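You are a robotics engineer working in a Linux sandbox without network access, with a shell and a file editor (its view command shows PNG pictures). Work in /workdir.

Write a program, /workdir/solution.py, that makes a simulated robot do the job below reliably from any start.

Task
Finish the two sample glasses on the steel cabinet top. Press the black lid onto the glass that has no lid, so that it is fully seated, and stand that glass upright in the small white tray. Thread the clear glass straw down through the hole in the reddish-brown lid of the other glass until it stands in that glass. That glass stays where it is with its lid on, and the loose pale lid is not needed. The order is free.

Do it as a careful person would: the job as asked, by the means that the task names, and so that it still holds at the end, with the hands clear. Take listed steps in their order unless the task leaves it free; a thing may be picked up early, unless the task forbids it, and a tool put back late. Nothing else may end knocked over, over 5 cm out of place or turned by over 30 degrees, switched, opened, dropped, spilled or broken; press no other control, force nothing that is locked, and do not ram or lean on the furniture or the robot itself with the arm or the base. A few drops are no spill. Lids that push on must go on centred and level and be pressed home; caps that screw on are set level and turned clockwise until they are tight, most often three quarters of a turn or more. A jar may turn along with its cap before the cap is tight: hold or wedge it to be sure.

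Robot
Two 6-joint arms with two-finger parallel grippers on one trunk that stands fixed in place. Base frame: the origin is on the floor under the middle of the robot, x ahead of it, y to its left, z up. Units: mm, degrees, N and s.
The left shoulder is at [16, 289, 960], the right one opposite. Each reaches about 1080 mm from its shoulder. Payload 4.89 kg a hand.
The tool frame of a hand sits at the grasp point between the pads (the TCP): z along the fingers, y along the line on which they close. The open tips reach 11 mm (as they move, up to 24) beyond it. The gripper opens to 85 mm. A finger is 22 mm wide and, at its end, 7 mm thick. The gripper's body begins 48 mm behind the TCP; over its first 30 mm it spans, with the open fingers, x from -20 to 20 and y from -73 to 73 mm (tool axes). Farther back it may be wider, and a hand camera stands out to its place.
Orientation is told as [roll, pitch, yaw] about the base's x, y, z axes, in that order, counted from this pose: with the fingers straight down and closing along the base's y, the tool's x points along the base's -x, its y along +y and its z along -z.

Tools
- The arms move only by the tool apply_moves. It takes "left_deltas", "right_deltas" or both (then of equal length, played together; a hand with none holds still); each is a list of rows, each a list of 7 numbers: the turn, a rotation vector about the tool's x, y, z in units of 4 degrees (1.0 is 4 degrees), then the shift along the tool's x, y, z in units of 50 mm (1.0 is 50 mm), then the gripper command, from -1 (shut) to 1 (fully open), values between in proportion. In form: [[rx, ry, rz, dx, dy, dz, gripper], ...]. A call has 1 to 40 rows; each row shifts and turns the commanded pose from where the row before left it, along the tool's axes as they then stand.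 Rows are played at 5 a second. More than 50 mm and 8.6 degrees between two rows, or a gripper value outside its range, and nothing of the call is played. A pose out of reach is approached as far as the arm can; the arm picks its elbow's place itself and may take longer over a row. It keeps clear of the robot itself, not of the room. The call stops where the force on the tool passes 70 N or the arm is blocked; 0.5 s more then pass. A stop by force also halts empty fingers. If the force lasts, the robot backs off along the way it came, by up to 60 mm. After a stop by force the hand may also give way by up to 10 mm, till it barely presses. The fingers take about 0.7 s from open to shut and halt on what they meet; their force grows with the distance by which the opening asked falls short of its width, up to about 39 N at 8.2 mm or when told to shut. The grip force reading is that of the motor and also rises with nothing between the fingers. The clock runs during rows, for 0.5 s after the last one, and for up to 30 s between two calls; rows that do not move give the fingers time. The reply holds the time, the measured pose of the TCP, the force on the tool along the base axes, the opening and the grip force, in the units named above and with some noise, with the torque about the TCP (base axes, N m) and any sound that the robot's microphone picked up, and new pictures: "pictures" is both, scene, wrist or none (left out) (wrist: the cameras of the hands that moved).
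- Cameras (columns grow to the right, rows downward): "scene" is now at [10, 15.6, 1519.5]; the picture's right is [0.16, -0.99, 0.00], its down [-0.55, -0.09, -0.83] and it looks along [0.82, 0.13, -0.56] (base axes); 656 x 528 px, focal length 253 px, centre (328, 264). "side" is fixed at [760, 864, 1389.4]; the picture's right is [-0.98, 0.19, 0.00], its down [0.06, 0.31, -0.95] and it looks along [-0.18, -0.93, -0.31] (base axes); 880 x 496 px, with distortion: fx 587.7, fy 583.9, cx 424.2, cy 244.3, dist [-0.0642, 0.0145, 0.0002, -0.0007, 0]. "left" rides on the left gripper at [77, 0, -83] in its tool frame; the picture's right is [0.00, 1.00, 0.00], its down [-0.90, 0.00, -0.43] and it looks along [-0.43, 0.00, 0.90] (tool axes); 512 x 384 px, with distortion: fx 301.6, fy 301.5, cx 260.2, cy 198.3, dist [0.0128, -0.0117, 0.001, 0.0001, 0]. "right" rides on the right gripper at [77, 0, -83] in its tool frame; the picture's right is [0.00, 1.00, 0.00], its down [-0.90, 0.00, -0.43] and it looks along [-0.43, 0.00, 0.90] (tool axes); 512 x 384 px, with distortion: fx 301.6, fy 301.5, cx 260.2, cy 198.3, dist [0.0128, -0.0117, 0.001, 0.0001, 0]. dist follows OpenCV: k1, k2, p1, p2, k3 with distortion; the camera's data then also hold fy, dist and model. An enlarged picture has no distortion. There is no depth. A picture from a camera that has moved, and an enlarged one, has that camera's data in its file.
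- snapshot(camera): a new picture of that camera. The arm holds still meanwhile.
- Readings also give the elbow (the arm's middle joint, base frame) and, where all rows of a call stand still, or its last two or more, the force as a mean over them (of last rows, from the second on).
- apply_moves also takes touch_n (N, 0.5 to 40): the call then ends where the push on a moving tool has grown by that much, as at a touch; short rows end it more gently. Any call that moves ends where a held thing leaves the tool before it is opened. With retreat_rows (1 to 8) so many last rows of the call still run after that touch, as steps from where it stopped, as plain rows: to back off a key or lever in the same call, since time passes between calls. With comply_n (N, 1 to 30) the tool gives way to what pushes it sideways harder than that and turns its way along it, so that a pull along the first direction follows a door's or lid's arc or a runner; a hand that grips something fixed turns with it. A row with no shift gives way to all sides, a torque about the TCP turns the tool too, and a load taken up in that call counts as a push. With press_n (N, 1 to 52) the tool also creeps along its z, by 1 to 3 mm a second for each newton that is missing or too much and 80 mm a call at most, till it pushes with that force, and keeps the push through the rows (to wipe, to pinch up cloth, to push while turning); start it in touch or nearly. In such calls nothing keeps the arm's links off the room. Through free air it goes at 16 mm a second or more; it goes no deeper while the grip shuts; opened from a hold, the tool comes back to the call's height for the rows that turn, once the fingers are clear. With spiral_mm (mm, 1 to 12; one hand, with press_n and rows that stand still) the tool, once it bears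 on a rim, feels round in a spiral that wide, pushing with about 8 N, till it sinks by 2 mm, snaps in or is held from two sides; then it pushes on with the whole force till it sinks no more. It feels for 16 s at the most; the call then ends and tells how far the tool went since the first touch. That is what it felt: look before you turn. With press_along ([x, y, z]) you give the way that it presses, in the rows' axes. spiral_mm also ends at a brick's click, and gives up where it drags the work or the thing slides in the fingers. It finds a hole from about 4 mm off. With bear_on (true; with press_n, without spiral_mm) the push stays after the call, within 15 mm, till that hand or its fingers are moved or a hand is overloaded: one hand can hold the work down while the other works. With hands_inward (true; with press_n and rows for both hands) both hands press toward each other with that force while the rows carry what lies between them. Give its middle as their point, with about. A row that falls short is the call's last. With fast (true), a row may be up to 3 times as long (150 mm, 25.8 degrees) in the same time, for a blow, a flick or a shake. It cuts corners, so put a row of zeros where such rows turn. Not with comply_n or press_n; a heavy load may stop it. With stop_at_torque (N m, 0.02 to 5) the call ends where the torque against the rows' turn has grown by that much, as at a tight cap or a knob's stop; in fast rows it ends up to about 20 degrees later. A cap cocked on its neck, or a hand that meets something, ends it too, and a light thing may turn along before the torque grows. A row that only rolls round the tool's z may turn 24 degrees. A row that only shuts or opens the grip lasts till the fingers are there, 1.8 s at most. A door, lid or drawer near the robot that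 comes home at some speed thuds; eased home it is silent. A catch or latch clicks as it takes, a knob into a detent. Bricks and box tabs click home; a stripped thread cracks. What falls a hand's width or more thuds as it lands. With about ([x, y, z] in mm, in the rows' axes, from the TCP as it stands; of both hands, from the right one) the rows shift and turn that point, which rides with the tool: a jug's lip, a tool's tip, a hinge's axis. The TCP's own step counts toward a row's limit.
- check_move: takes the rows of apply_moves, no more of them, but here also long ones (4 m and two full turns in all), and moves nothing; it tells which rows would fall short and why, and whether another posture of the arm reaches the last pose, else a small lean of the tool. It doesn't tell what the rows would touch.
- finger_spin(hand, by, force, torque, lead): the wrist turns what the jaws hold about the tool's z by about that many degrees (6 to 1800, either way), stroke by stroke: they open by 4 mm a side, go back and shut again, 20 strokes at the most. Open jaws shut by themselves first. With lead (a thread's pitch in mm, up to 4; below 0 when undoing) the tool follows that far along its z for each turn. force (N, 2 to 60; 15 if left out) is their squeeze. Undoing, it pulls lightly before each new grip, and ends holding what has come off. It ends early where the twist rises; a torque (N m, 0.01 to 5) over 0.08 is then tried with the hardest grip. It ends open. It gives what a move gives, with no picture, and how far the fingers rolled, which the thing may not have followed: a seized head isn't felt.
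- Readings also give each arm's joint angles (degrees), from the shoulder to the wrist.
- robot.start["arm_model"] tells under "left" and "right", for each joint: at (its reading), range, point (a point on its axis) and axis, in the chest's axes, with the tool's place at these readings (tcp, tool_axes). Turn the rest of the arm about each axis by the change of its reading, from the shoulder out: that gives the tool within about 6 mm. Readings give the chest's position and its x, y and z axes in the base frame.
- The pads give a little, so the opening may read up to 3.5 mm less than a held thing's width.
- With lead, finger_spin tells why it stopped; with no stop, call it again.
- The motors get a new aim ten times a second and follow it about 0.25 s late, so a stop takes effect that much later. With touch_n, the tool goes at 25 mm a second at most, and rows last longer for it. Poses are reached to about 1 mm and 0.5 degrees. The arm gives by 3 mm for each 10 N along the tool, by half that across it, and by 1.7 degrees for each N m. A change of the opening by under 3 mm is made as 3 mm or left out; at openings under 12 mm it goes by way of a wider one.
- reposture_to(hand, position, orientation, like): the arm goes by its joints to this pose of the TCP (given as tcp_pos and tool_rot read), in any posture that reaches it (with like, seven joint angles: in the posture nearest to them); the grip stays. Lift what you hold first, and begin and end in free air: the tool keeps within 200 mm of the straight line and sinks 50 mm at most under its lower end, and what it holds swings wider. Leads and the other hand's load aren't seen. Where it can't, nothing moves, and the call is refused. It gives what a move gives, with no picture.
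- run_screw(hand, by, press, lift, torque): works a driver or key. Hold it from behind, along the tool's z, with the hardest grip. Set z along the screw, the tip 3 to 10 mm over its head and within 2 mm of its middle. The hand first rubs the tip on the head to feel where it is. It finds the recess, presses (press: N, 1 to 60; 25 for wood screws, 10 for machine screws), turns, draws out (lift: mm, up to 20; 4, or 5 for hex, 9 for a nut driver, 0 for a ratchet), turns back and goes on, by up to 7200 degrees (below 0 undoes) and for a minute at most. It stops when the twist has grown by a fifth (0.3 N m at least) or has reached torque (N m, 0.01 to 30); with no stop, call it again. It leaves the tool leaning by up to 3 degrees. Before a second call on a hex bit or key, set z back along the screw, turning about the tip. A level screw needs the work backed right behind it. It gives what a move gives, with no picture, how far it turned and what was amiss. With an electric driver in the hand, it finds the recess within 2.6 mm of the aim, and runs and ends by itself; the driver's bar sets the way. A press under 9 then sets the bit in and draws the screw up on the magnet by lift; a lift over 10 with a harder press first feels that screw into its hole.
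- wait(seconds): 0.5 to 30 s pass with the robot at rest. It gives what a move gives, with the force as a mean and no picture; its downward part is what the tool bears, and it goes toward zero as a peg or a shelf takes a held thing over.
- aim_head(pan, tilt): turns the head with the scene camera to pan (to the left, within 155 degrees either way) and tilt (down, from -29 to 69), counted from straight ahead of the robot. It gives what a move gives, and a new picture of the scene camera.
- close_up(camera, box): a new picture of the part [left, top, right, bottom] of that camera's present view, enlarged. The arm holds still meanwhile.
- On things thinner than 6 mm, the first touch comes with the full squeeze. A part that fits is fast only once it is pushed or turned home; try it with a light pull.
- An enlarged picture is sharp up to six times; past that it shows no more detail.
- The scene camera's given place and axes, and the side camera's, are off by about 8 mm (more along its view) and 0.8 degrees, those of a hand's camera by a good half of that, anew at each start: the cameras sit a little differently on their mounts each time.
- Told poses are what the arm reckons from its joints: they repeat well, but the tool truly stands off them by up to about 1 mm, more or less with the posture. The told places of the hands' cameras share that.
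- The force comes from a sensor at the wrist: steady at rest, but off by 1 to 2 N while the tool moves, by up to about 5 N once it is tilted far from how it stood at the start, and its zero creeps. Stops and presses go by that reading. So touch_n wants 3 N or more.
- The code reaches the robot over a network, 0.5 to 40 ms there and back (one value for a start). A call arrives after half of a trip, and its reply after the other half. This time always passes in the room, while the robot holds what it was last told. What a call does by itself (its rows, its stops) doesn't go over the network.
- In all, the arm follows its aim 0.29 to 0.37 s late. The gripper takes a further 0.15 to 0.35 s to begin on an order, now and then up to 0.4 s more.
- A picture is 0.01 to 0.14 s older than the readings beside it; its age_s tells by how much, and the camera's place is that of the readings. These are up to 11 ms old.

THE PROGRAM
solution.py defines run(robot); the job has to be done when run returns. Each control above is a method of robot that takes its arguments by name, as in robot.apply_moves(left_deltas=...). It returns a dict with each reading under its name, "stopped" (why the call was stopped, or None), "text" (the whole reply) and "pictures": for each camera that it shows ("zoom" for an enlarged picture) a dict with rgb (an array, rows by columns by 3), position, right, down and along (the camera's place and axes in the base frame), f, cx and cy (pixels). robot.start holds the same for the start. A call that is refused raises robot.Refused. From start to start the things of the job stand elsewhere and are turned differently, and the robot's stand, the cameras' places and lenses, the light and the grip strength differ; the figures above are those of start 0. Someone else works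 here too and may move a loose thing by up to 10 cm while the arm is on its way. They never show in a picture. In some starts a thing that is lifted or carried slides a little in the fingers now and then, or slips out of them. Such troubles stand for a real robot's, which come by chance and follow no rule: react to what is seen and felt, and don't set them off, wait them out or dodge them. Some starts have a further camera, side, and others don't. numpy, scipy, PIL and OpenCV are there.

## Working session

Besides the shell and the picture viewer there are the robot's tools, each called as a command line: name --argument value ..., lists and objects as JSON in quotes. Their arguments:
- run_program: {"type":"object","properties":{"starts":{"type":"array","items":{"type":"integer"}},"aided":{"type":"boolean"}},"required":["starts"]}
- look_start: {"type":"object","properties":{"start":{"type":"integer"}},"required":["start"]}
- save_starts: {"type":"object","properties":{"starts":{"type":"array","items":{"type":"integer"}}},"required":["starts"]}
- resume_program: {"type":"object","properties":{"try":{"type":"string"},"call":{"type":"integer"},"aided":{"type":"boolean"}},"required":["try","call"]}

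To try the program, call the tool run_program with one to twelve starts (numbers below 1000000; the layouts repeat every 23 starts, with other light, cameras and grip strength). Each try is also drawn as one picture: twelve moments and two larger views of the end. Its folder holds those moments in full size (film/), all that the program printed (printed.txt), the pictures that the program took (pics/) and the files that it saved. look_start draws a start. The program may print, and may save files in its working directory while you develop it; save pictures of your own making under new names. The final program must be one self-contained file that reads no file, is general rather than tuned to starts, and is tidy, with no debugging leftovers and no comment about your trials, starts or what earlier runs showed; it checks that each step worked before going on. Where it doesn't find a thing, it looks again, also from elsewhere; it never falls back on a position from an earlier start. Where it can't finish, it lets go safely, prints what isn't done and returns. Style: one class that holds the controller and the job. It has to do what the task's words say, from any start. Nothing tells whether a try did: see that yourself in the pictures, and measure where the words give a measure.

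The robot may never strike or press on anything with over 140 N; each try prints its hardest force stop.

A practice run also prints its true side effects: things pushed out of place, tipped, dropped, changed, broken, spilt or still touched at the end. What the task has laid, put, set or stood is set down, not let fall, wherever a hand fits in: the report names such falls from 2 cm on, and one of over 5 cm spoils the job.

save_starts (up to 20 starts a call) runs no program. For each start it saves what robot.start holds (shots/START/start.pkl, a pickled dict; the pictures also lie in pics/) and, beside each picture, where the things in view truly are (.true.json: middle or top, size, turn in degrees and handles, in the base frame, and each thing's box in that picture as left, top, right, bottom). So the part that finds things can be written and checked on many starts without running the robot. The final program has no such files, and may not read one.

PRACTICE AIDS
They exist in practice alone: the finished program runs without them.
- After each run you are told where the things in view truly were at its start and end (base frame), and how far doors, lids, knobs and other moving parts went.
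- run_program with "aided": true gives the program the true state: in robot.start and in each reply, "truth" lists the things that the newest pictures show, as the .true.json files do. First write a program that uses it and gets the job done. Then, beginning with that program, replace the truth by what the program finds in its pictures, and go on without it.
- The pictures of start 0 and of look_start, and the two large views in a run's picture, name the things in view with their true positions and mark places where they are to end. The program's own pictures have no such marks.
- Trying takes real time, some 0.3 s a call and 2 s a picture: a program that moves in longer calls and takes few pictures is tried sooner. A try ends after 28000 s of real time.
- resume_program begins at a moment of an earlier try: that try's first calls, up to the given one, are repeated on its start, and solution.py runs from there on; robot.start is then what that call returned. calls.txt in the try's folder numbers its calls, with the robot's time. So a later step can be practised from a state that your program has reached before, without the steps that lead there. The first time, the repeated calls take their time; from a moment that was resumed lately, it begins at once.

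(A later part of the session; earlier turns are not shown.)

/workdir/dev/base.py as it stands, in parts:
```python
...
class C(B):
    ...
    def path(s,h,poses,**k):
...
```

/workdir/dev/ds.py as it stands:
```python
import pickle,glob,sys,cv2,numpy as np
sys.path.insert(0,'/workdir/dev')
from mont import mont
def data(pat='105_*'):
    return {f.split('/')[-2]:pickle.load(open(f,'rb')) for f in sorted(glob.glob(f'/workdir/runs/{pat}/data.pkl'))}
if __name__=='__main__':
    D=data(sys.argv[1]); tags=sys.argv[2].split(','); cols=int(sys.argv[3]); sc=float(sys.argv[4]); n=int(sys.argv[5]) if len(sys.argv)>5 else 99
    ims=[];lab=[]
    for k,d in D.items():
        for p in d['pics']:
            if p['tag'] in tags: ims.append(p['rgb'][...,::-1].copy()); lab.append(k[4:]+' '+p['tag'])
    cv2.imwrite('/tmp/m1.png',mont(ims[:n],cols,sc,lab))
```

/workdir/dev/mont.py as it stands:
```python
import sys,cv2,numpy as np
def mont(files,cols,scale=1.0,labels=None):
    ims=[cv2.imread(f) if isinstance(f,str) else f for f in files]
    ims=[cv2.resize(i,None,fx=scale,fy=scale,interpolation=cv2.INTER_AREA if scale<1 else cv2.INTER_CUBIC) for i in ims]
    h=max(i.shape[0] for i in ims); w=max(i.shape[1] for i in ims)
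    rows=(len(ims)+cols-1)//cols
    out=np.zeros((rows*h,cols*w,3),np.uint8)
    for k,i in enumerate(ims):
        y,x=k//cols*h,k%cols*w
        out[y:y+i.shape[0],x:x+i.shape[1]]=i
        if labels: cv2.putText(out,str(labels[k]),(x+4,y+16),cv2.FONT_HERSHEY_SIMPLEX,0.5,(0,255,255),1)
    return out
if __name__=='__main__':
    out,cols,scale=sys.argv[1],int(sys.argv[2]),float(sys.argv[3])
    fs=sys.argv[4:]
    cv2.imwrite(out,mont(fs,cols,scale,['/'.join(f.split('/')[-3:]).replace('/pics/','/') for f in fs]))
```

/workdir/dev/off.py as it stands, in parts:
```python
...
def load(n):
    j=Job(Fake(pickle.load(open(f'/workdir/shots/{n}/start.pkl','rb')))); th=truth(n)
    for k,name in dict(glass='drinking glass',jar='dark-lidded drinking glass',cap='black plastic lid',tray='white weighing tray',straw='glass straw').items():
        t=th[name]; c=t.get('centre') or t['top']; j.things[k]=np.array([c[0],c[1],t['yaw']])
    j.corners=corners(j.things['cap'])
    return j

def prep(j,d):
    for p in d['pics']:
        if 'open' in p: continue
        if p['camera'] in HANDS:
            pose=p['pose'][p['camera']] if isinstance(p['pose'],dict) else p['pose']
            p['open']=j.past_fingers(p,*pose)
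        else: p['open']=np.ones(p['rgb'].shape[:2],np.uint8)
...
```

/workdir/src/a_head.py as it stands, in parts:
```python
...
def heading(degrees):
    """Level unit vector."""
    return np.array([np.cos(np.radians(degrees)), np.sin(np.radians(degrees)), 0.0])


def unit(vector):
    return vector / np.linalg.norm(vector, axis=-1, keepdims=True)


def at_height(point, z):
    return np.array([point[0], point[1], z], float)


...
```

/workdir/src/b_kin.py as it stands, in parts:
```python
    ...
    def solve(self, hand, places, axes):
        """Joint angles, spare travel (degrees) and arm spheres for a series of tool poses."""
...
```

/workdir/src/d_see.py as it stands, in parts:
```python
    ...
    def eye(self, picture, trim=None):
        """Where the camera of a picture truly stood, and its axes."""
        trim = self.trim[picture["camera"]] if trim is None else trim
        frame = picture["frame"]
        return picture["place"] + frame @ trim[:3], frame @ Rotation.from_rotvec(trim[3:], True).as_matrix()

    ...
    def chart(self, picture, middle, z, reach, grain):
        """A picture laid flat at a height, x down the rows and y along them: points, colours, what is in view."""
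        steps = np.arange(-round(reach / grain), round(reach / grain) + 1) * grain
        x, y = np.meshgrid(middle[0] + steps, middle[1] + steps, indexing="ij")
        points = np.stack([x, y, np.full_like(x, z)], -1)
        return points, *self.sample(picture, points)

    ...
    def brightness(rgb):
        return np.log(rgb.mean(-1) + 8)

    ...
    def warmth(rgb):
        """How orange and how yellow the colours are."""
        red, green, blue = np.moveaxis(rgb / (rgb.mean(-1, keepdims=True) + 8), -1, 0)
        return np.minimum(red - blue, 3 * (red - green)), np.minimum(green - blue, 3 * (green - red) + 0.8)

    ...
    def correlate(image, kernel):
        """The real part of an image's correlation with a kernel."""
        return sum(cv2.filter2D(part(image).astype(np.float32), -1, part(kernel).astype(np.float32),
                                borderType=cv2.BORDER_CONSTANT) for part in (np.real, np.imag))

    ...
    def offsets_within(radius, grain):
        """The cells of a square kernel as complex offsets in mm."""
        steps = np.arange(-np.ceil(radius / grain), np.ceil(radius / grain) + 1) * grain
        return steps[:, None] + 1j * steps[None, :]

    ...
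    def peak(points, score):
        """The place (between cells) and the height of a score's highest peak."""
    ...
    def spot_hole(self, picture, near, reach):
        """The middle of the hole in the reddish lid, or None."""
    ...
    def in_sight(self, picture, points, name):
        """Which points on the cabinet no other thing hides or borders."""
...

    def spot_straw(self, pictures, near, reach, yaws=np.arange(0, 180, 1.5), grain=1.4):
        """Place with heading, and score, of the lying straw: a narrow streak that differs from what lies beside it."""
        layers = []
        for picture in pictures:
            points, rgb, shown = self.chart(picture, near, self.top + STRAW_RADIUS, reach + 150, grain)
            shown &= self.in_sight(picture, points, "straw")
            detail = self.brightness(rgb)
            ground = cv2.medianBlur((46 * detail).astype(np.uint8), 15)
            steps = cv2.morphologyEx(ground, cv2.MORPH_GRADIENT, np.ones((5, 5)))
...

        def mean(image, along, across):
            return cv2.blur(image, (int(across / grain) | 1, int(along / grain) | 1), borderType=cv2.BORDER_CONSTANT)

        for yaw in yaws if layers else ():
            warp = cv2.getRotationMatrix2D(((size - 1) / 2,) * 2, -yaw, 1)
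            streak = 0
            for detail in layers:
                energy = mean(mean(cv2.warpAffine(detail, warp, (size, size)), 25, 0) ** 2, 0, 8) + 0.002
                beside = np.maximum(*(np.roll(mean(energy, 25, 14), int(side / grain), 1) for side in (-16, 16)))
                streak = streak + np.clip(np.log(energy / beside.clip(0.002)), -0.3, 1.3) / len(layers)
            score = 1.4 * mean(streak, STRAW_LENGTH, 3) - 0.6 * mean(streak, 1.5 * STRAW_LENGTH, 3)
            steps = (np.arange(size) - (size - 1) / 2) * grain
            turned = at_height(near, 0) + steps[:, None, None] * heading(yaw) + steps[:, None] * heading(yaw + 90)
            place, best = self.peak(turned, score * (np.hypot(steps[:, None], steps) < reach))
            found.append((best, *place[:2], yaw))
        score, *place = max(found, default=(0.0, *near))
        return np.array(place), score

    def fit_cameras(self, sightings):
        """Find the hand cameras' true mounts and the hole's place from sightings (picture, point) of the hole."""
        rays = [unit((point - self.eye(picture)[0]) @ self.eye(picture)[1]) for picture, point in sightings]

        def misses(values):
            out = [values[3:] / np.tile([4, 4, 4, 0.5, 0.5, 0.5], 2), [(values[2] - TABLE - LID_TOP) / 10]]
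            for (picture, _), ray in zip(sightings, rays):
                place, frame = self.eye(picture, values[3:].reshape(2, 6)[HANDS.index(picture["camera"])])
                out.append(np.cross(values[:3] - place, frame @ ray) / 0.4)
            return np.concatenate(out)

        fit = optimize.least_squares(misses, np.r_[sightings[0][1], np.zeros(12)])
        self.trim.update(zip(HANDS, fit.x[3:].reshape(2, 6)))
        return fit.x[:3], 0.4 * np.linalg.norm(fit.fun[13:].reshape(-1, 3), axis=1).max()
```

View /tmp/m1.png

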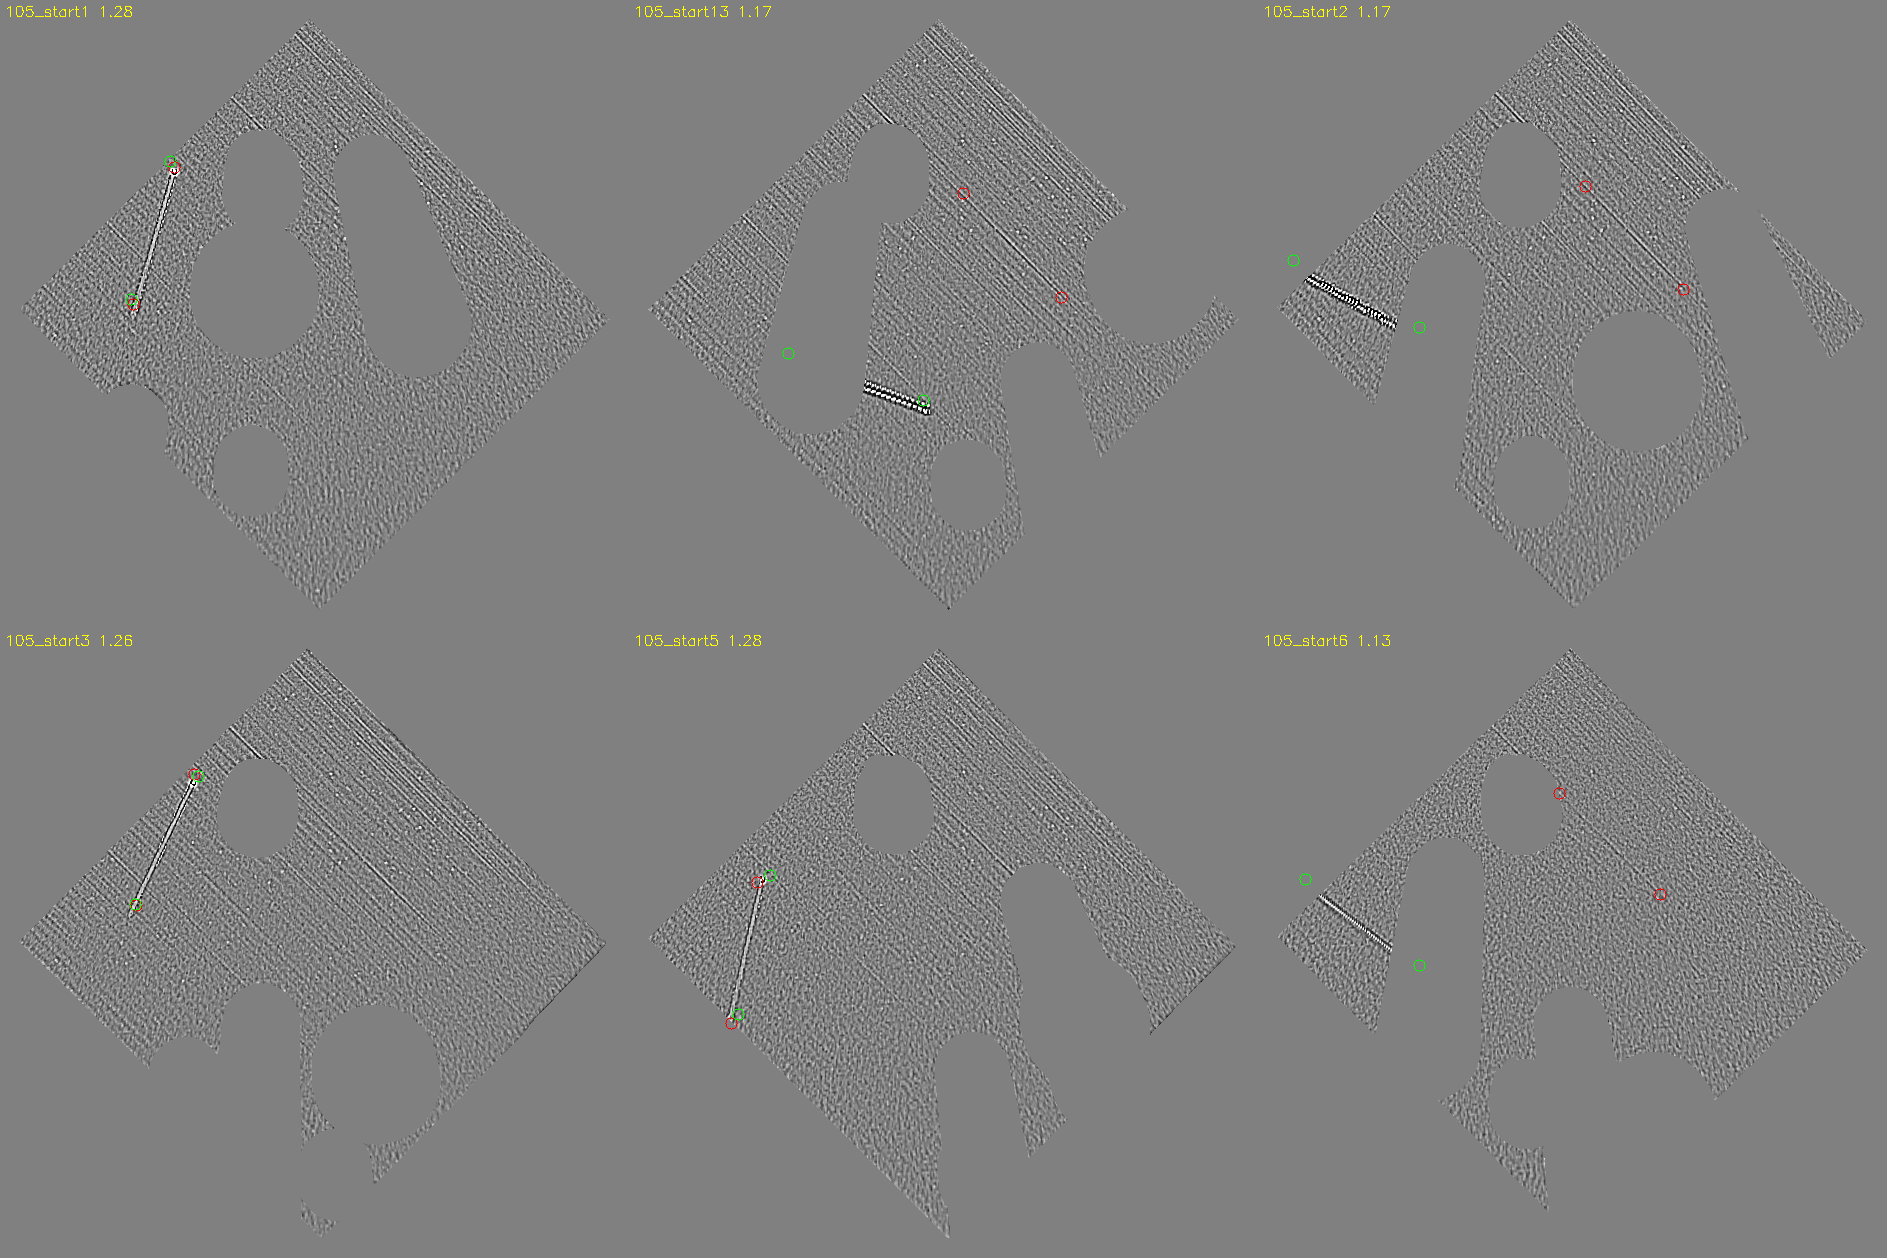

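```bash
cd /workdir; python - <<'E'
s=open('src/d_see.py').read()
s=s.replace("** 2, 0, 8) + 0.002","** 2, 0, 8)").replace("np.clip(np.log(energy / beside.clip(0.002)), -0.3, 1.3)","np.clip(np.log((energy + 0.02) / (beside + 0.02)), -0.3, 2.5)")
open('src/d_see.py','w').write(s)
E
python dev/v5.py 5 & python dev/v5.py 6 > /tmp/o6; wait; cat /tmp/o6
```

```text
105_start1 | [-10  -7   0] 1.86/0.55 | [-76   1   0] 0.81/0.16
105_start13 | [-148 -245  -26] 1.25/1.25 | [-4  1  1] 1.70/0.44
105_start2 | [302 254 -18] 1.15/1.16 | [ 8 -2  0] 0.84/0.36
105_start3 | [-11   2   0] 2.14/1.20 | [-73   2   0] 0.76/0.20
105_start5 | [-6 10  1] 1.64/0.74 | [-91   0   1] 0.70/0.21
105_start6 | [36  6  1] 1.12/0.64 | [-9  1  0] 1.02/0.34
105_start7 | [20 25  0] 1.68/0.88 | [10  0 -1] 1.11/0.42
105_start9 | [3 5 2] 1.05/0.87 | [43 -3  1] 0.91/0.33
106_start13 | hs[-39   8   0] 0.97/0.18 | s25_90[-5  9  1] 1.20/0.31 | s45_90[0 5 1] 1.71/0.25 | s45_45[-2 -2  0] 1.07/0.34 | s45_0[-8  5  1] 1.93/0.30 | s25_0[-12   4   1] 1.63/0.32 | s65_90[-2  0  0] 1.61/0.41
    fused [-3  4  1] 1.05/0.27 [-5  5  1] 1.82/0.24 [-5  4  1] 1.16/0.19
106_start19 | hs[-16  -1  -1] 2.03/0.68 | s25_90[-9  7 -2] 1.07/0.46 | s45_90[-3  2 -2] 1.41/0.38 | s45_45[-10   2  -1] 1.82/0.62 | s45_0[-7  3 -2] 1.34/0.27 | s25_0[-25   2  -1] 1.90/0.32 | s65_90[-4  2 -1] 1.50/0.45
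    fused [-6  2 -2] 1.57/0.46 [-6  2 -2] 1.34/0.28 [-9  3 -1] 1.35/0.35
106_start2 | hs[  7 -14   0] 1.69/0.43 | s25_90[11 -5  1] 0.76/0.55 | s45_90[-3 -2  2] 1.28/0.42 | s45_45[14 -3  0] 1.85/0.51 | s45_0[14 -4  0] 1.72/0.30 | s25_0[18 -5  0] 1.53/0.28 | s65_90[12  2  1] 1.39/1.36
    fused [12 -2  1] 1.47/0.40 [12 -3  1] 1.34/0.21 [16 -3  0] 1.16/0.20
106_start3 | hs[-15   3   0] 2.32/0.60 | s25_90[-5 -2 -1] 0.90/0.37 | s45_90[ 2 -1  0] 1.41/0.18 | s45_45[ 2 -1 -1] 2.27/0.16 | s45_0[-2  2  0] 1.71/0.20 | s25_0[1 3 0] 1.63/0.22 | s65_90[ 1 -2 -1] 1.79/0.37
    fused [ 2 -1 -1] 1.79/0.13 [-1  1  0] 1.46/0.13 [-1  0  0] 1.44/0.13
106_start6 | hs[50  7  0] 0.94/0.20 | s25_90[-6  7  0] 0.79/0.17 | s45_90[42  8  0] 1.17/0.34 | s45_45[-6  6  0] 1.80/0.30 | s45_0[-1  3  1] 1.12/0.38 | s25_0[10 -3  1] 1.48/0.62 | s65_90[-15   3  -2] 1.15/0.22
    fused [-5  7  0] 1.42/0.31 [2 5 1] 0.95/0.21 [-7  5  0] 0.82/0.15
106_start7 | hs[ 4 24 -2] 1.34/0.64 | s25_90[-3  0 -1] 1.05/0.36 | s45_90[-2 -1 -1] 1.43/0.44 | s45_45[-1 -3 -1] 1.78/0.38 | s45_0[-4 -2  0] 1.49/0.42 | s25_0[-5 -1 -1] 1.58/0.23 | s65_90[-1 -1  0] 1.35/0.59
    fused [-1 -3 -1] 1.57/0.37 [-6 -2  0] 1.45/0.39 [-3 -2 -1] 1.38/0.31
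```

```bash
cd /workdir; python - <<'E'
s=open('src/d_see.py').read()
a=s.index('    def spot_straw'); b=s.index('    def fit_cameras')
s=s[:a]+'''    def fine_detail(self, picture, near, reach, grain):
        """The bare top laid flat with only its finest detail left, in units of its grain, and where it is bare."""
        points, rgb, shown = self.chart(picture, near, self.top + STRAW_RADIUS, reach, grain)
        detail = self.brightness(rgb)
        ground = cv2.medianBlur((46 * detail).astype(np.uint8), 15)
        shown &= cv2.morphologyEx(ground, cv2.MORPH_GRADIENT, np.ones((5, 5))) < 10
        shown = ndimage.binary_erosion(shown & self.in_sight(picture, points, "straw"), iterations=3)
        for _ in range(2):
            detail = detail - cv2.GaussianBlur(detail, (0, 0), 2.6 / grain)
        level = np.median(np.abs(detail[shown])) if shown.any() else 1.0
        return np.dstack([np.tanh(detail / (7 * level + 1e-4)) * shown, shown]).astype(np.float32)

    def spot_straw(self, pictures, near, reach, grain=1.4):
        """Place with heading, and score, of the lying straw: a narrow streak that differs from what lies beside it."""
        def mean(image, along, across):
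            return cv2.blur(image, (int(across / grain) | 1, int(along / grain) | 1), borderType=cv2.BORDER_CONSTANT)

        def search(near, reach, yaws, stretch, level, cap):
            layers = [self.fine_detail(picture, near, reach + 130, grain) for picture in pictures]
            size, found = len(layers[0]), []
            steps = (np.arange(size) - (size - 1) / 2) * grain
            for yaw in yaws:
                warp, streak = cv2.getRotationMatrix2D(((size - 1) / 2,) * 2, -yaw, 1), 0
                for layer in layers:
                    detail, shown = cv2.split(cv2.warpAffine(layer, warp, (size, size)))
                    energy = mean(mean(detail, stretch, 0) ** 2, 0, 8)
                    beside = np.maximum(*(np.roll(mean(energy, 25, 14), int(side / grain), 1) for side in (-16, 16)))
                    streak += np.clip(np.log((energy + level) / (beside + level)), 0, cap) - 0.25 * shown
                points = at_height(near, 0) + steps[:, None, None] * heading(yaw) + steps[:, None] * heading(yaw + 90)
                score = mean(streak / len(layers), STRAW_LENGTH, 6) * (np.hypot(steps[:, None], steps) < reach)
                place, best = self.peak(points, score)
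                found.append((best, *place[:2], yaw))
            return max(found)

        score, *place = search(near, reach, np.arange(0, 180, 2.0), 25, 0.04, 2.5)
        return np.array(search(np.array(place), 70, place[2] + np.arange(-2, 2.1, 0.5), 11, 0.03, 1.6)[1:]), score

'''+s[b:]
open('src/d_see.py','w').write(s)
E
python dev/v5.py 5 & python dev/v5.py 6 > /tmp/o6; wait; cat /tmp/o6
```

```text
105_start1 | [-7 -8  0] 1.09/0.28 | [-2  3  2] 0.48/0.02
105_start13 | [-150 -244  -27] 0.69/0.69 | [-1  1  1] 0.97/0.06
105_start2 | [305 253 -18] 0.59/0.60 | [ 3 -2  0] 0.79/0.05
105_start3 | [-11   2   0] 1.30/0.59 | [1 4 2] 0.46/0.01
105_start5 | [-3 10  0] 0.88/0.28 | [2 1 0] 0.54/0.01
105_start6 | [39  6  0] 0.61/0.13 | [54  0  0] 0.62/0.18
105_start7 | [18 25  0] 1.07/0.38 | [12 -1  0] 0.75/0.18
105_start9 | [-1  4  2] 0.47/0.30 | [-1 -3  0] 1.15/0.13
106_start13 | hs[-12   9   1] 0.63/0.12 | s25_90[-1  9  0] 0.66/0.02 | s45_90[-1  5  1] 1.00/0.03 | s45_45[-1 -2 -1] 0.40/0.08 | s45_0[-8  5  0] 1.41/0.02 | s25_0[-12   4   1] 0.94/0.02 | s65_90[0 0 0] 0.99/0.12
    fused [-1  4  2] 0.52/0.04 [-2  5  0] 1.17/0.00 [-1  4  0] 0.66/0.00
106_start19 | hs[-17  -1   0] 1.41/0.27 | s25_90[-13   8  -1] 0.65/0.14 | s45_90[-3  1 -3] 0.81/0.04 | s45_45[-8  2 -2] 1.18/0.19 | s45_0[-8  3 -2] 0.78/0.03 | s25_0[-19   2   0] 1.26/0.04 | s65_90[-5  2  0] 0.91/0.18
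    fused [-5  2 -2] 0.98/0.11 [-5  2 -3] 0.77/0.00 [-8  2 -1] 0.82/0.07
106_start2 | hs[-28 -14   0] 1.12/0.15 | s25_90[-11  -5   2] 0.61/0.24 | s45_90[-4 -2  2] 0.74/0.17 | s45_45[ 3 -3  0] 1.23/0.25 | s45_0[ 8 -4  0] 1.06/0.06 | s25_0[12 -6  0] 1.02/0.05 | s65_90[  54 -103  -16] 0.83/0.85
    fused [ 2 -2  0] 0.93/0.20 [ 8 -3  0] 0.81/0.06 [ 8 -3  0] 0.72/0.05
106_start3 | hs[-18   2   0] 1.49/0.14 | s25_90[ 0 -1  0] 0.65/0.08 | s45_90[ 2 -2  0] 0.75/0.03 | s45_45[ 2 -2  0] 1.59/0.03 | s45_0[-3  2  0] 0.91/0.03 | s25_0[5 3 0] 0.98/0.00 | s65_90[ 0 -2  0] 0.98/0.12
    fused [ 2 -2  0] 1.16/0.02 [-2  1  0] 0.75/0.01 [0 0 0] 0.85/0.00
106_start6 | hs[55  6 -2] 0.53/0.02 | s25_90[56  6 -2] 0.61/0.09 | s45_90[46  8  0] 0.70/0.10 | s45_45[-3  6 -1] 1.10/0.04 | s45_0[11  2  0] 0.71/0.24 | s25_0[11 -3  0] 0.86/0.50 | s65_90[ 0  2 -1] 0.64/0.03
    fused [-3  7  0] 0.86/0.06 [11  4  1] 0.55/0.07 [-1  5 -1] 0.47/0.02
106_start7 | hs[11 24 -2] 0.76/0.28 | s25_90[-2  0  0] 0.67/0.06 | s45_90[-1 -2  0] 0.82/0.13 | s45_45[-1 -4 -2] 1.13/0.08 | s45_0[-2 -2  0] 0.86/0.13 | s25_0[-6 -1  0] 1.03/0.00 | s65_90[ 1 -1 -1] 0.75/0.11
    fused [ 0 -3 -1] 0.94/0.09 [-1 -2  0] 0.83/0.08 [-1 -2  0] 0.83/0.04
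```

```bash
cd /workdir; python - <<'E'
s=open('src/d_see.py').read()
b=s.index('    def fit_cameras')
s=s[:b]+'''    def spot_tip(self, picture, hole, height):
        """Where the held straw's lower end shows against the reddish lid, taken to be so high over it; and a score."""
        points, rgb, _ = self.chart(picture, hole, hole[2] + height, 34, 0.2)
        rgb = cv2.GaussianBlur(rgb, (0, 0), 1.2)
        lid = np.median(rgb[self.warmth(rgb)[0] > 0.3].reshape(-1, 3), axis=0)
        sheen = (rgb[..., 2] - rgb[..., 0] * lid[2] / lid[0]) / lid[0]
        lines = np.tanh(8 * cv2.morphologyEx(sheen, cv2.MORPH_TOPHAT, np.ones((11, 11))))
        away = unit((hole - self.eye(picture)[0])[:2])
        cells = self.offsets_within(11, 0.2) / complex(*away)
        ring = np.exp(-0.5 * ((np.abs(cells) - STRAW_RADIUS + 0.55) / 0.45) ** 2)
        sides = np.exp(-0.5 * ((np.abs(cells.imag) - STRAW_RADIUS + 0.45) / 0.45) ** 2) * (cells.real > 0) * (cells.real < 8)
        outline = np.maximum(ring * np.where(cells.real < 0, 1.5, 1.0), 0.6 * sides)
        beyond = (np.abs(cells) > STRAW_RADIUS + 1) & (np.abs(cells) < 2 * STRAW_RADIUS) & (cells.real < 0)
        return self.peak(points, self.correlate(lines, outline / outline.sum() - beyond / beyond.sum()))

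    @staticmethod
    def crossing(rays):
        """The point nearest to rays (origin, direction), and by how much the worst of them misses it."""
        across = [np.eye(3) - np.outer(direction, direction) for _, direction in rays]
        point = np.linalg.solve(sum(across), sum(a @ origin for a, (origin, _) in zip(across, rays)))
        return point, max(np.linalg.norm(a @ (point - origin)) for a, (origin, _) in zip(across, rays))

'''+s[b:]
open('src/d_see.py','w').write(s)
E
cat > dev/v6.py <<'E'
import sys,time; sys.path.insert(0,'/workdir/dev')
from off import *
from ds import data
from mont import mont
ims=[];lab=[]
for k,d in data('106_*').items():
    n=int(k.split('start')[1]); j=load(n); T=j.things; prep(j,d)
    rays=[]
    for p in d['pics']:
        if p['tag'] not in('tip','hh'): continue
        hole=j.spot_hole(p,T['jar'],50)
        if hole is None: print('no hole'); continue
        tip,s=j.spot_tip(p,hole,15); eye=j.eye(p)[0]; rays.append((eye-hole,unit(tip-eye)))
        print(k,p['tag'],tip-hole,'%.2f'%s)
        pts,rgb,_=j.chart(p,hole,1080,20,0.125); im=np.clip(rgb[...,::-1]*1.6,0,255).astype(np.uint8).copy()
        u=((tip-hole)[:2]+20)/0.125; cv2.circle(im,(int(u[1]),int(u[0])),32,(0,255,0),1); ims.append(im); lab.append(k+' %.2f'%s)
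    np.set_printoptions(precision=2)
    if len(rays)>2: print('  ',j.crossing(rays),*[j.crossing([rays[a],rays[b]]) for a,b in ((0,1),(1,2),(2,3),(1,3)) if b<len(rays)],sep='\n   ')
cv2.imwrite('/tmp/m1.png',mont(ims[:12],6,1,lab))
E
python dev/v6.py
```

```text
106_start13 hh [-4.3 -2.2 15. ] 0.61
106_start13 tip [-2.  0. 15.] 0.68
106_start13 tip [ 0.5  0.3 15. ] 0.58
106_start13 tip [-0.6  0.  15. ] 0.61
  
   (array([-0.47, -1.38, 13.3 ]), np.float64(0.35776149428633497))
   (array([-0.23, -1.45, 13.06]), np.float64(0.2679969365323448))
   (array([-0.44, -1.29, 13.66]), np.float64(0.0876681508151318))
   (array([-0.37, -0.95, 13.84]), np.float64(0.1857214774658944))
   (array([-0.46, -1.1 , 13.56]), np.float64(0.12979927350339063))
106_start19 hh [-7.36  1.21 15.  ] 0.57
106_start19 tip [-4.09  3.42 15.  ] 0.70
106_start19 tip [ 2.63  4.76 15.  ] 0.54
106_start19 tip [-0.9  3.3 15. ] 0.53
  
   (array([-0.22,  0.29, 11.  ]), np.float64(0.33107030004490146))
   (array([-0.56,  0.37, 11.31]), np.float64(0.21068614673489702))
   (array([-0.1 ,  0.01, 11.04]), np.float64(0.09428435876006225))
   (array([-0.23,  0.26, 10.83]), np.float64(0.259080791638096))
   (array([-0.47,  0.57, 11.38]), np.float64(0.28879956060150586))
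106_start3 hh [-6.99  0.58 15.  ] 0.63
106_start3 tip [-2.47  2.82 15.  ] 0.71
106_start3 tip [ 0.84  4.13 15.  ] 0.61
106_start3 tip [-2.22  1.05 15.  ] 0.67
  
   (array([-0.18, -0.74, 11.57]), np.float64(0.3360199307163973))
   (array([-0.49, -0.63, 11.9 ]), np.float64(0.1423808032227137))
   (array([-0.01, -1.38, 11.19]), np.float64(0.19240561758775587))
   (array([-0.08, -0.91, 11.15]), np.float64(0.15250914685037983))
   (array([-0.82, -0.16, 12.46]), np.float64(0.0695371547785467))
106_start6 hh [-29.89  -3.87  15.  ] 0.19
106_start6 tip [-29.65  13.27  15.  ] 0.32
106_start6 tip [ 29.01 -17.37  15.  ] 0.28
106_start6 tip [28.34  7.35 15.  ] 0.28
  
   (array([19.44, 13.58, -3.54]), np.float64(37.94848429585334))
   (array([-43.93,  -4.19,  26.87]), np.float64(4.092829161959962))
   (array([  96.86,  167.17, -135.4 ]), np.float64(0.2175701585474975))
   (array([41.8 , 12.09, -6.  ]), np.float64(3.379451181916889))
   (array([-29.73,  -7.53,  49.54]), np.float64(22.2000832235848))
106_start7 hh [-24.67  11.62  15.  ] 0.22
106_start7 tip [-30.36  -3.34  15.  ] 0.09
106_start7 tip [16.41 14.08 15.  ] 0.11
106_start7 tip [26.04 30.14 15.  ] 0.19
  
   (array([ 0.2 , -0.06, -2.65]), np.float64(31.521606490390948))
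   (array([-38.85,  16.77,  27.45]), np.float64(3.261130851919749))
   (array([-19.  , -20.94, -11.48]), np.float64(9.45138267535925))
   (array([27.79, 29.69, 25.42]), np.float64(5.420508322186882))
   (array([  1.68,  -5.88, -11.09]), np.float64(31.038417811628722))
```

View /tmp/m1.png

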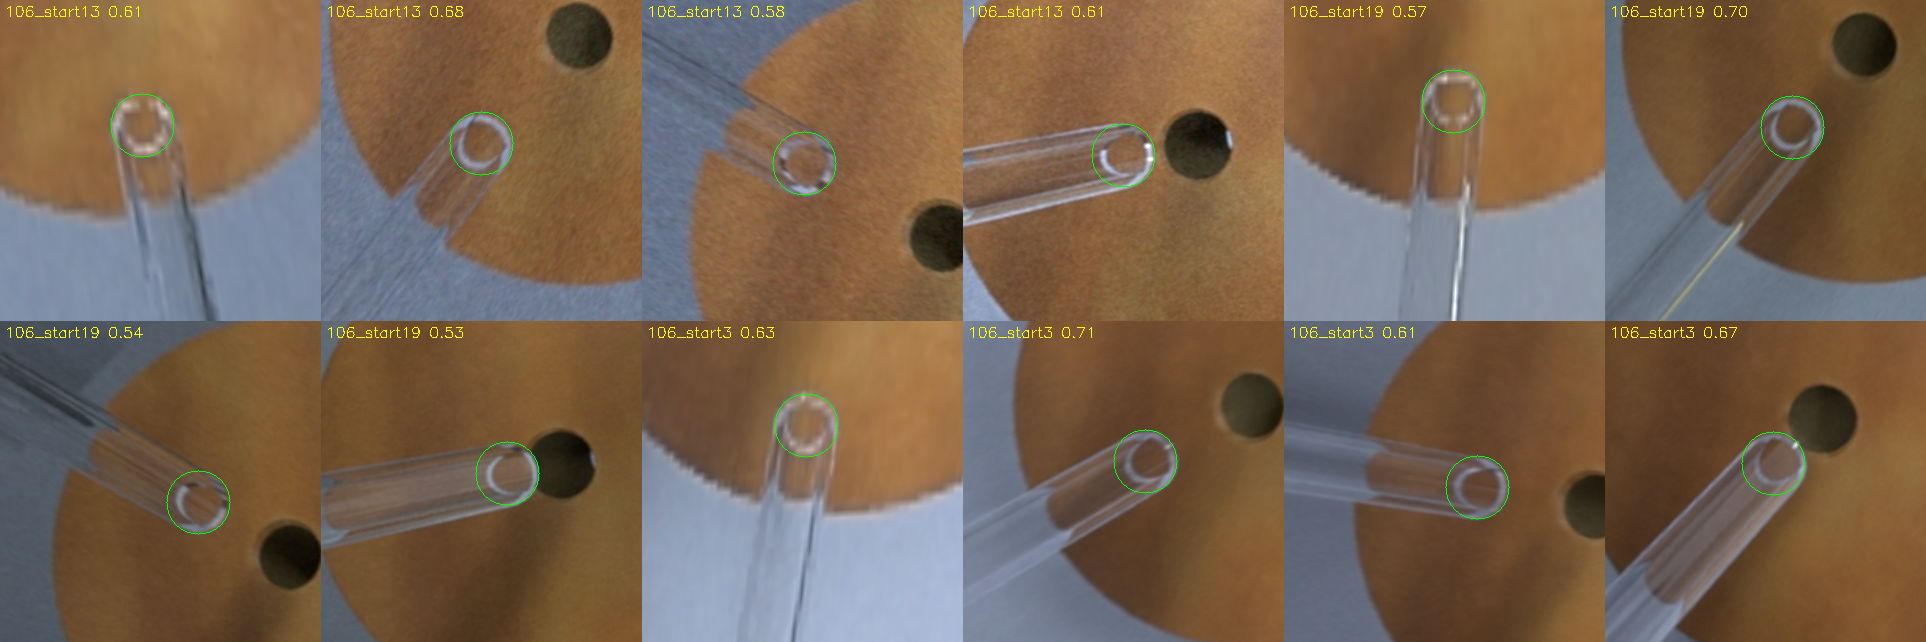

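```bash
cd /workdir; grep -rh "heard" runs/*/printed.txt runs/*/calls.txt 2>/dev/null | cut -c1-160 | sort | uniq -c | sort -rn | head -5; cat runs/103_*/printed.txt runs/104_*/printed.txt | cut -c1-900
cat > solution.py <<'E'
def run(robot):
    print(robot.start['text'][-420:])
E
```

```text
      1 6 [600.2, 49.8, 1075.8] [-0.1, 1.6, -4.6] [0.06, 0.01, 0.0] 69.6 [597.1, 46.6, 1022.3] [0.0, -2.6, 4.5] ['heard: pop'] [] [('dark-li', [600.0, 50.0, 985.0], 0),
      1 1077 0 [599.7, 50.8, 1076.1] [0.1, 0.0, 0.1] [0.1, 0.0, -4.0] [-0.01, 0.06, 0.01] 1021.8 ['heard: pop'] [([600.0, 51.0, 985.0], 0), ([600.0, 51.0, 1062.0], 0)]
      1 -17 [599.9, 49.7, 1088.7] [0.0, 0.4, 20.2] ['heard: snap'] [] [('dark-li', [601.0, 54.0, 985.0], 0), ('dark ba', [601.0, 54.0, 1058.0], 0)]
      1 (-0.8, -1.5, 1046) [  -1.2   -4.5 1064.2] [-1.8, -0.5, -43.2] [-4.2 -4.6 37.7] [-24. -20.] 74.7 heard: snap [([446.0, 124.0, 985.0], 0, 65.0), ([446.0, 124.0, 1
0.2/0,1 F3(1,-2) T0.0 g-74 r-26 | -0.1/0,1 F2(0,-2) T0.6 g-74 r-40 | 0.1/0,1 F4(-0,-1) T1.1 g-76 r-52 | -0.1/0,1 F4(-1,1) T1.0 g-79 r-64 | -0.8/-1,1 F2(0,-0) T0.9 g-84 r-73 | -1.4/-1,1 F2(-1,-1) T0.6 g-91 r-82 | -1.6/-2,1 F2(2,-2) T1.0 g-97 r270 | -2.2/-2,1 F5(-2,-2) T0.9 g-98 r260
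-3.4/-3,0 F19(0,-3) T0.0 g-96 r260 | 21.1/-7,1 F52(-1,-4) T0.1 g-95 r261 | 20.8/-8,0 F52(-1,-2) T0.1 g-95 r260 | 20.9/-8,0 F52(-2,-4) T0.1 g-95 r260 | 20.8/-8,0 F53(-2,-3) T0.0 g-95 r260 | 20.6/-8,0 F52(0,-2) T0.1 g-95 r260 | 20.7/-8,0 F54(2,-5) T0.1 g-95 r260
0.3/1,1 F2(0,-1) T-0.0 g-96 r-4 | -0.4/0,1 F4(1,-1) T0.6 g-97 r-17 | -0.4/0,1 F3(3,1) T1.0 g-101 r-27 | -0.5/0,1 F3(2,-1) T1.1 g-102 r-39 | -0.5/0,1 F3(-1,-1) T1.2 g-102 r-50 | -0.8/0,1 F0(2,1) T1.0 g-105 r-62 | -1.2/-1,1 F5(1,-3) T0.7 g-113 r291 | -1.6/-1,1 F4(2,-4) T0.8 g-121 r285
-2.9/-2,1 F19(1,-3) T-0.1 g-120 r286 | 23.5/-5,0 F51(-1,-3) T0.1 g-120 r286 | SNAP20.4/-8,0 F50(1,-3) T0.0 g-121 r287 | 20.3/-8,0 F54(0,-2) T0.0 g-121 r287 | 20.1/-9,0 F53(2,-6) T-0.0 g-121 r287 | 20.2/-8,0 F52(3,-4) T-0.2 g-121 r287 | 20.0/-9,0 F53(1,-2) T0.1 g-121 r287 | 20.1/-9,0 F52(1,-2) T0.1 g-121 r286
```

resume_program --try "106_start7" --call 34

```text
start 7: the program ran to its end; ended at 45 s after 0 calls; force stops 0; side effects: none; picture: runs/108_start7/film.png
truly, at the start (base frame, mm): drinking glass middle [526.0, 180.0, 985.0], turned -4.0 degrees; white weighing tray top [875.0, 46.0, 913.0], turned -80.0 degrees; glass straw middle [627.0, -196.0, 915.0], turned -131.0 degrees; dark-lidded drinking glass middle [661.0, -271.0, 985.0], turned 105.0 degrees; black plastic lid middle [460.0, -35.0, 927.0], turned -45.0 degrees; dark bamboo lid middle [661.0, -271.0, 1058.0], turned 105.0 degrees
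truly, at the end (base frame, mm): drinking glass middle [526.0, 180.0, 985.0], turned -4.0 degrees; white weighing tray top [875.0, 46.0, 913.0], turned -80.0 degrees; glass straw middle [628.0, -195.0, 915.0], turned -131.0 degrees; dark-lidded drinking glass middle [661.0, -271.0, 985.0], turned 105.0 degrees; dark bamboo lid middle [661.0, -271.0, 1058.0], turned 105.0 degrees; black plastic lid middle [460.0, -35.0, 927.0], turned -45.0 degrees; weighing tray middle [875.0, 46.0, 917.0], turned -80.0 degrees; top supply cabinet drawer middle [618.0, 89.0, 779.0], slid to 0.0 (shut 0.0, open 475.0); bamboo lid middle [986.0, -24.0, 919.0], turned -45.0 degrees; second supply cabinet drawer middle [618.0, 89.0, 635.0], slid to 0.0 (shut 0.0, open 475.0)
truly, parts that move: top supply cabinet drawer slides from 0 (shut) to 475 (open) mm: 0 at the start, 0 to 0 on the way, 0 at the end; second supply cabinet drawer slides from 0 (shut) to 475 (open) mm: 0 at the start, 0 to 0 on the way, 0 at the end
right_grip_force: 30.9
right_joint angles: [14.4, 29.4, 0.0, 75.2, 100.5, 92.8, -34.5]
right_elbow: [260.9, -361.3, 1330.0]
right joints allow a turn about the tool's z of: [210.0, -140.0]
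chest position: [-0.1, -0.1, 960.0]
chest axes: [[1.0, 0.0, 0.0], [0.0, 1.0, 0.0], [0.0, 0.0, 1.0]]
head pan, tilt: [3.0, 44.9]
stopped in row 6 (right hand): the held thing left the tool; the commanded pose is now the measured one
```

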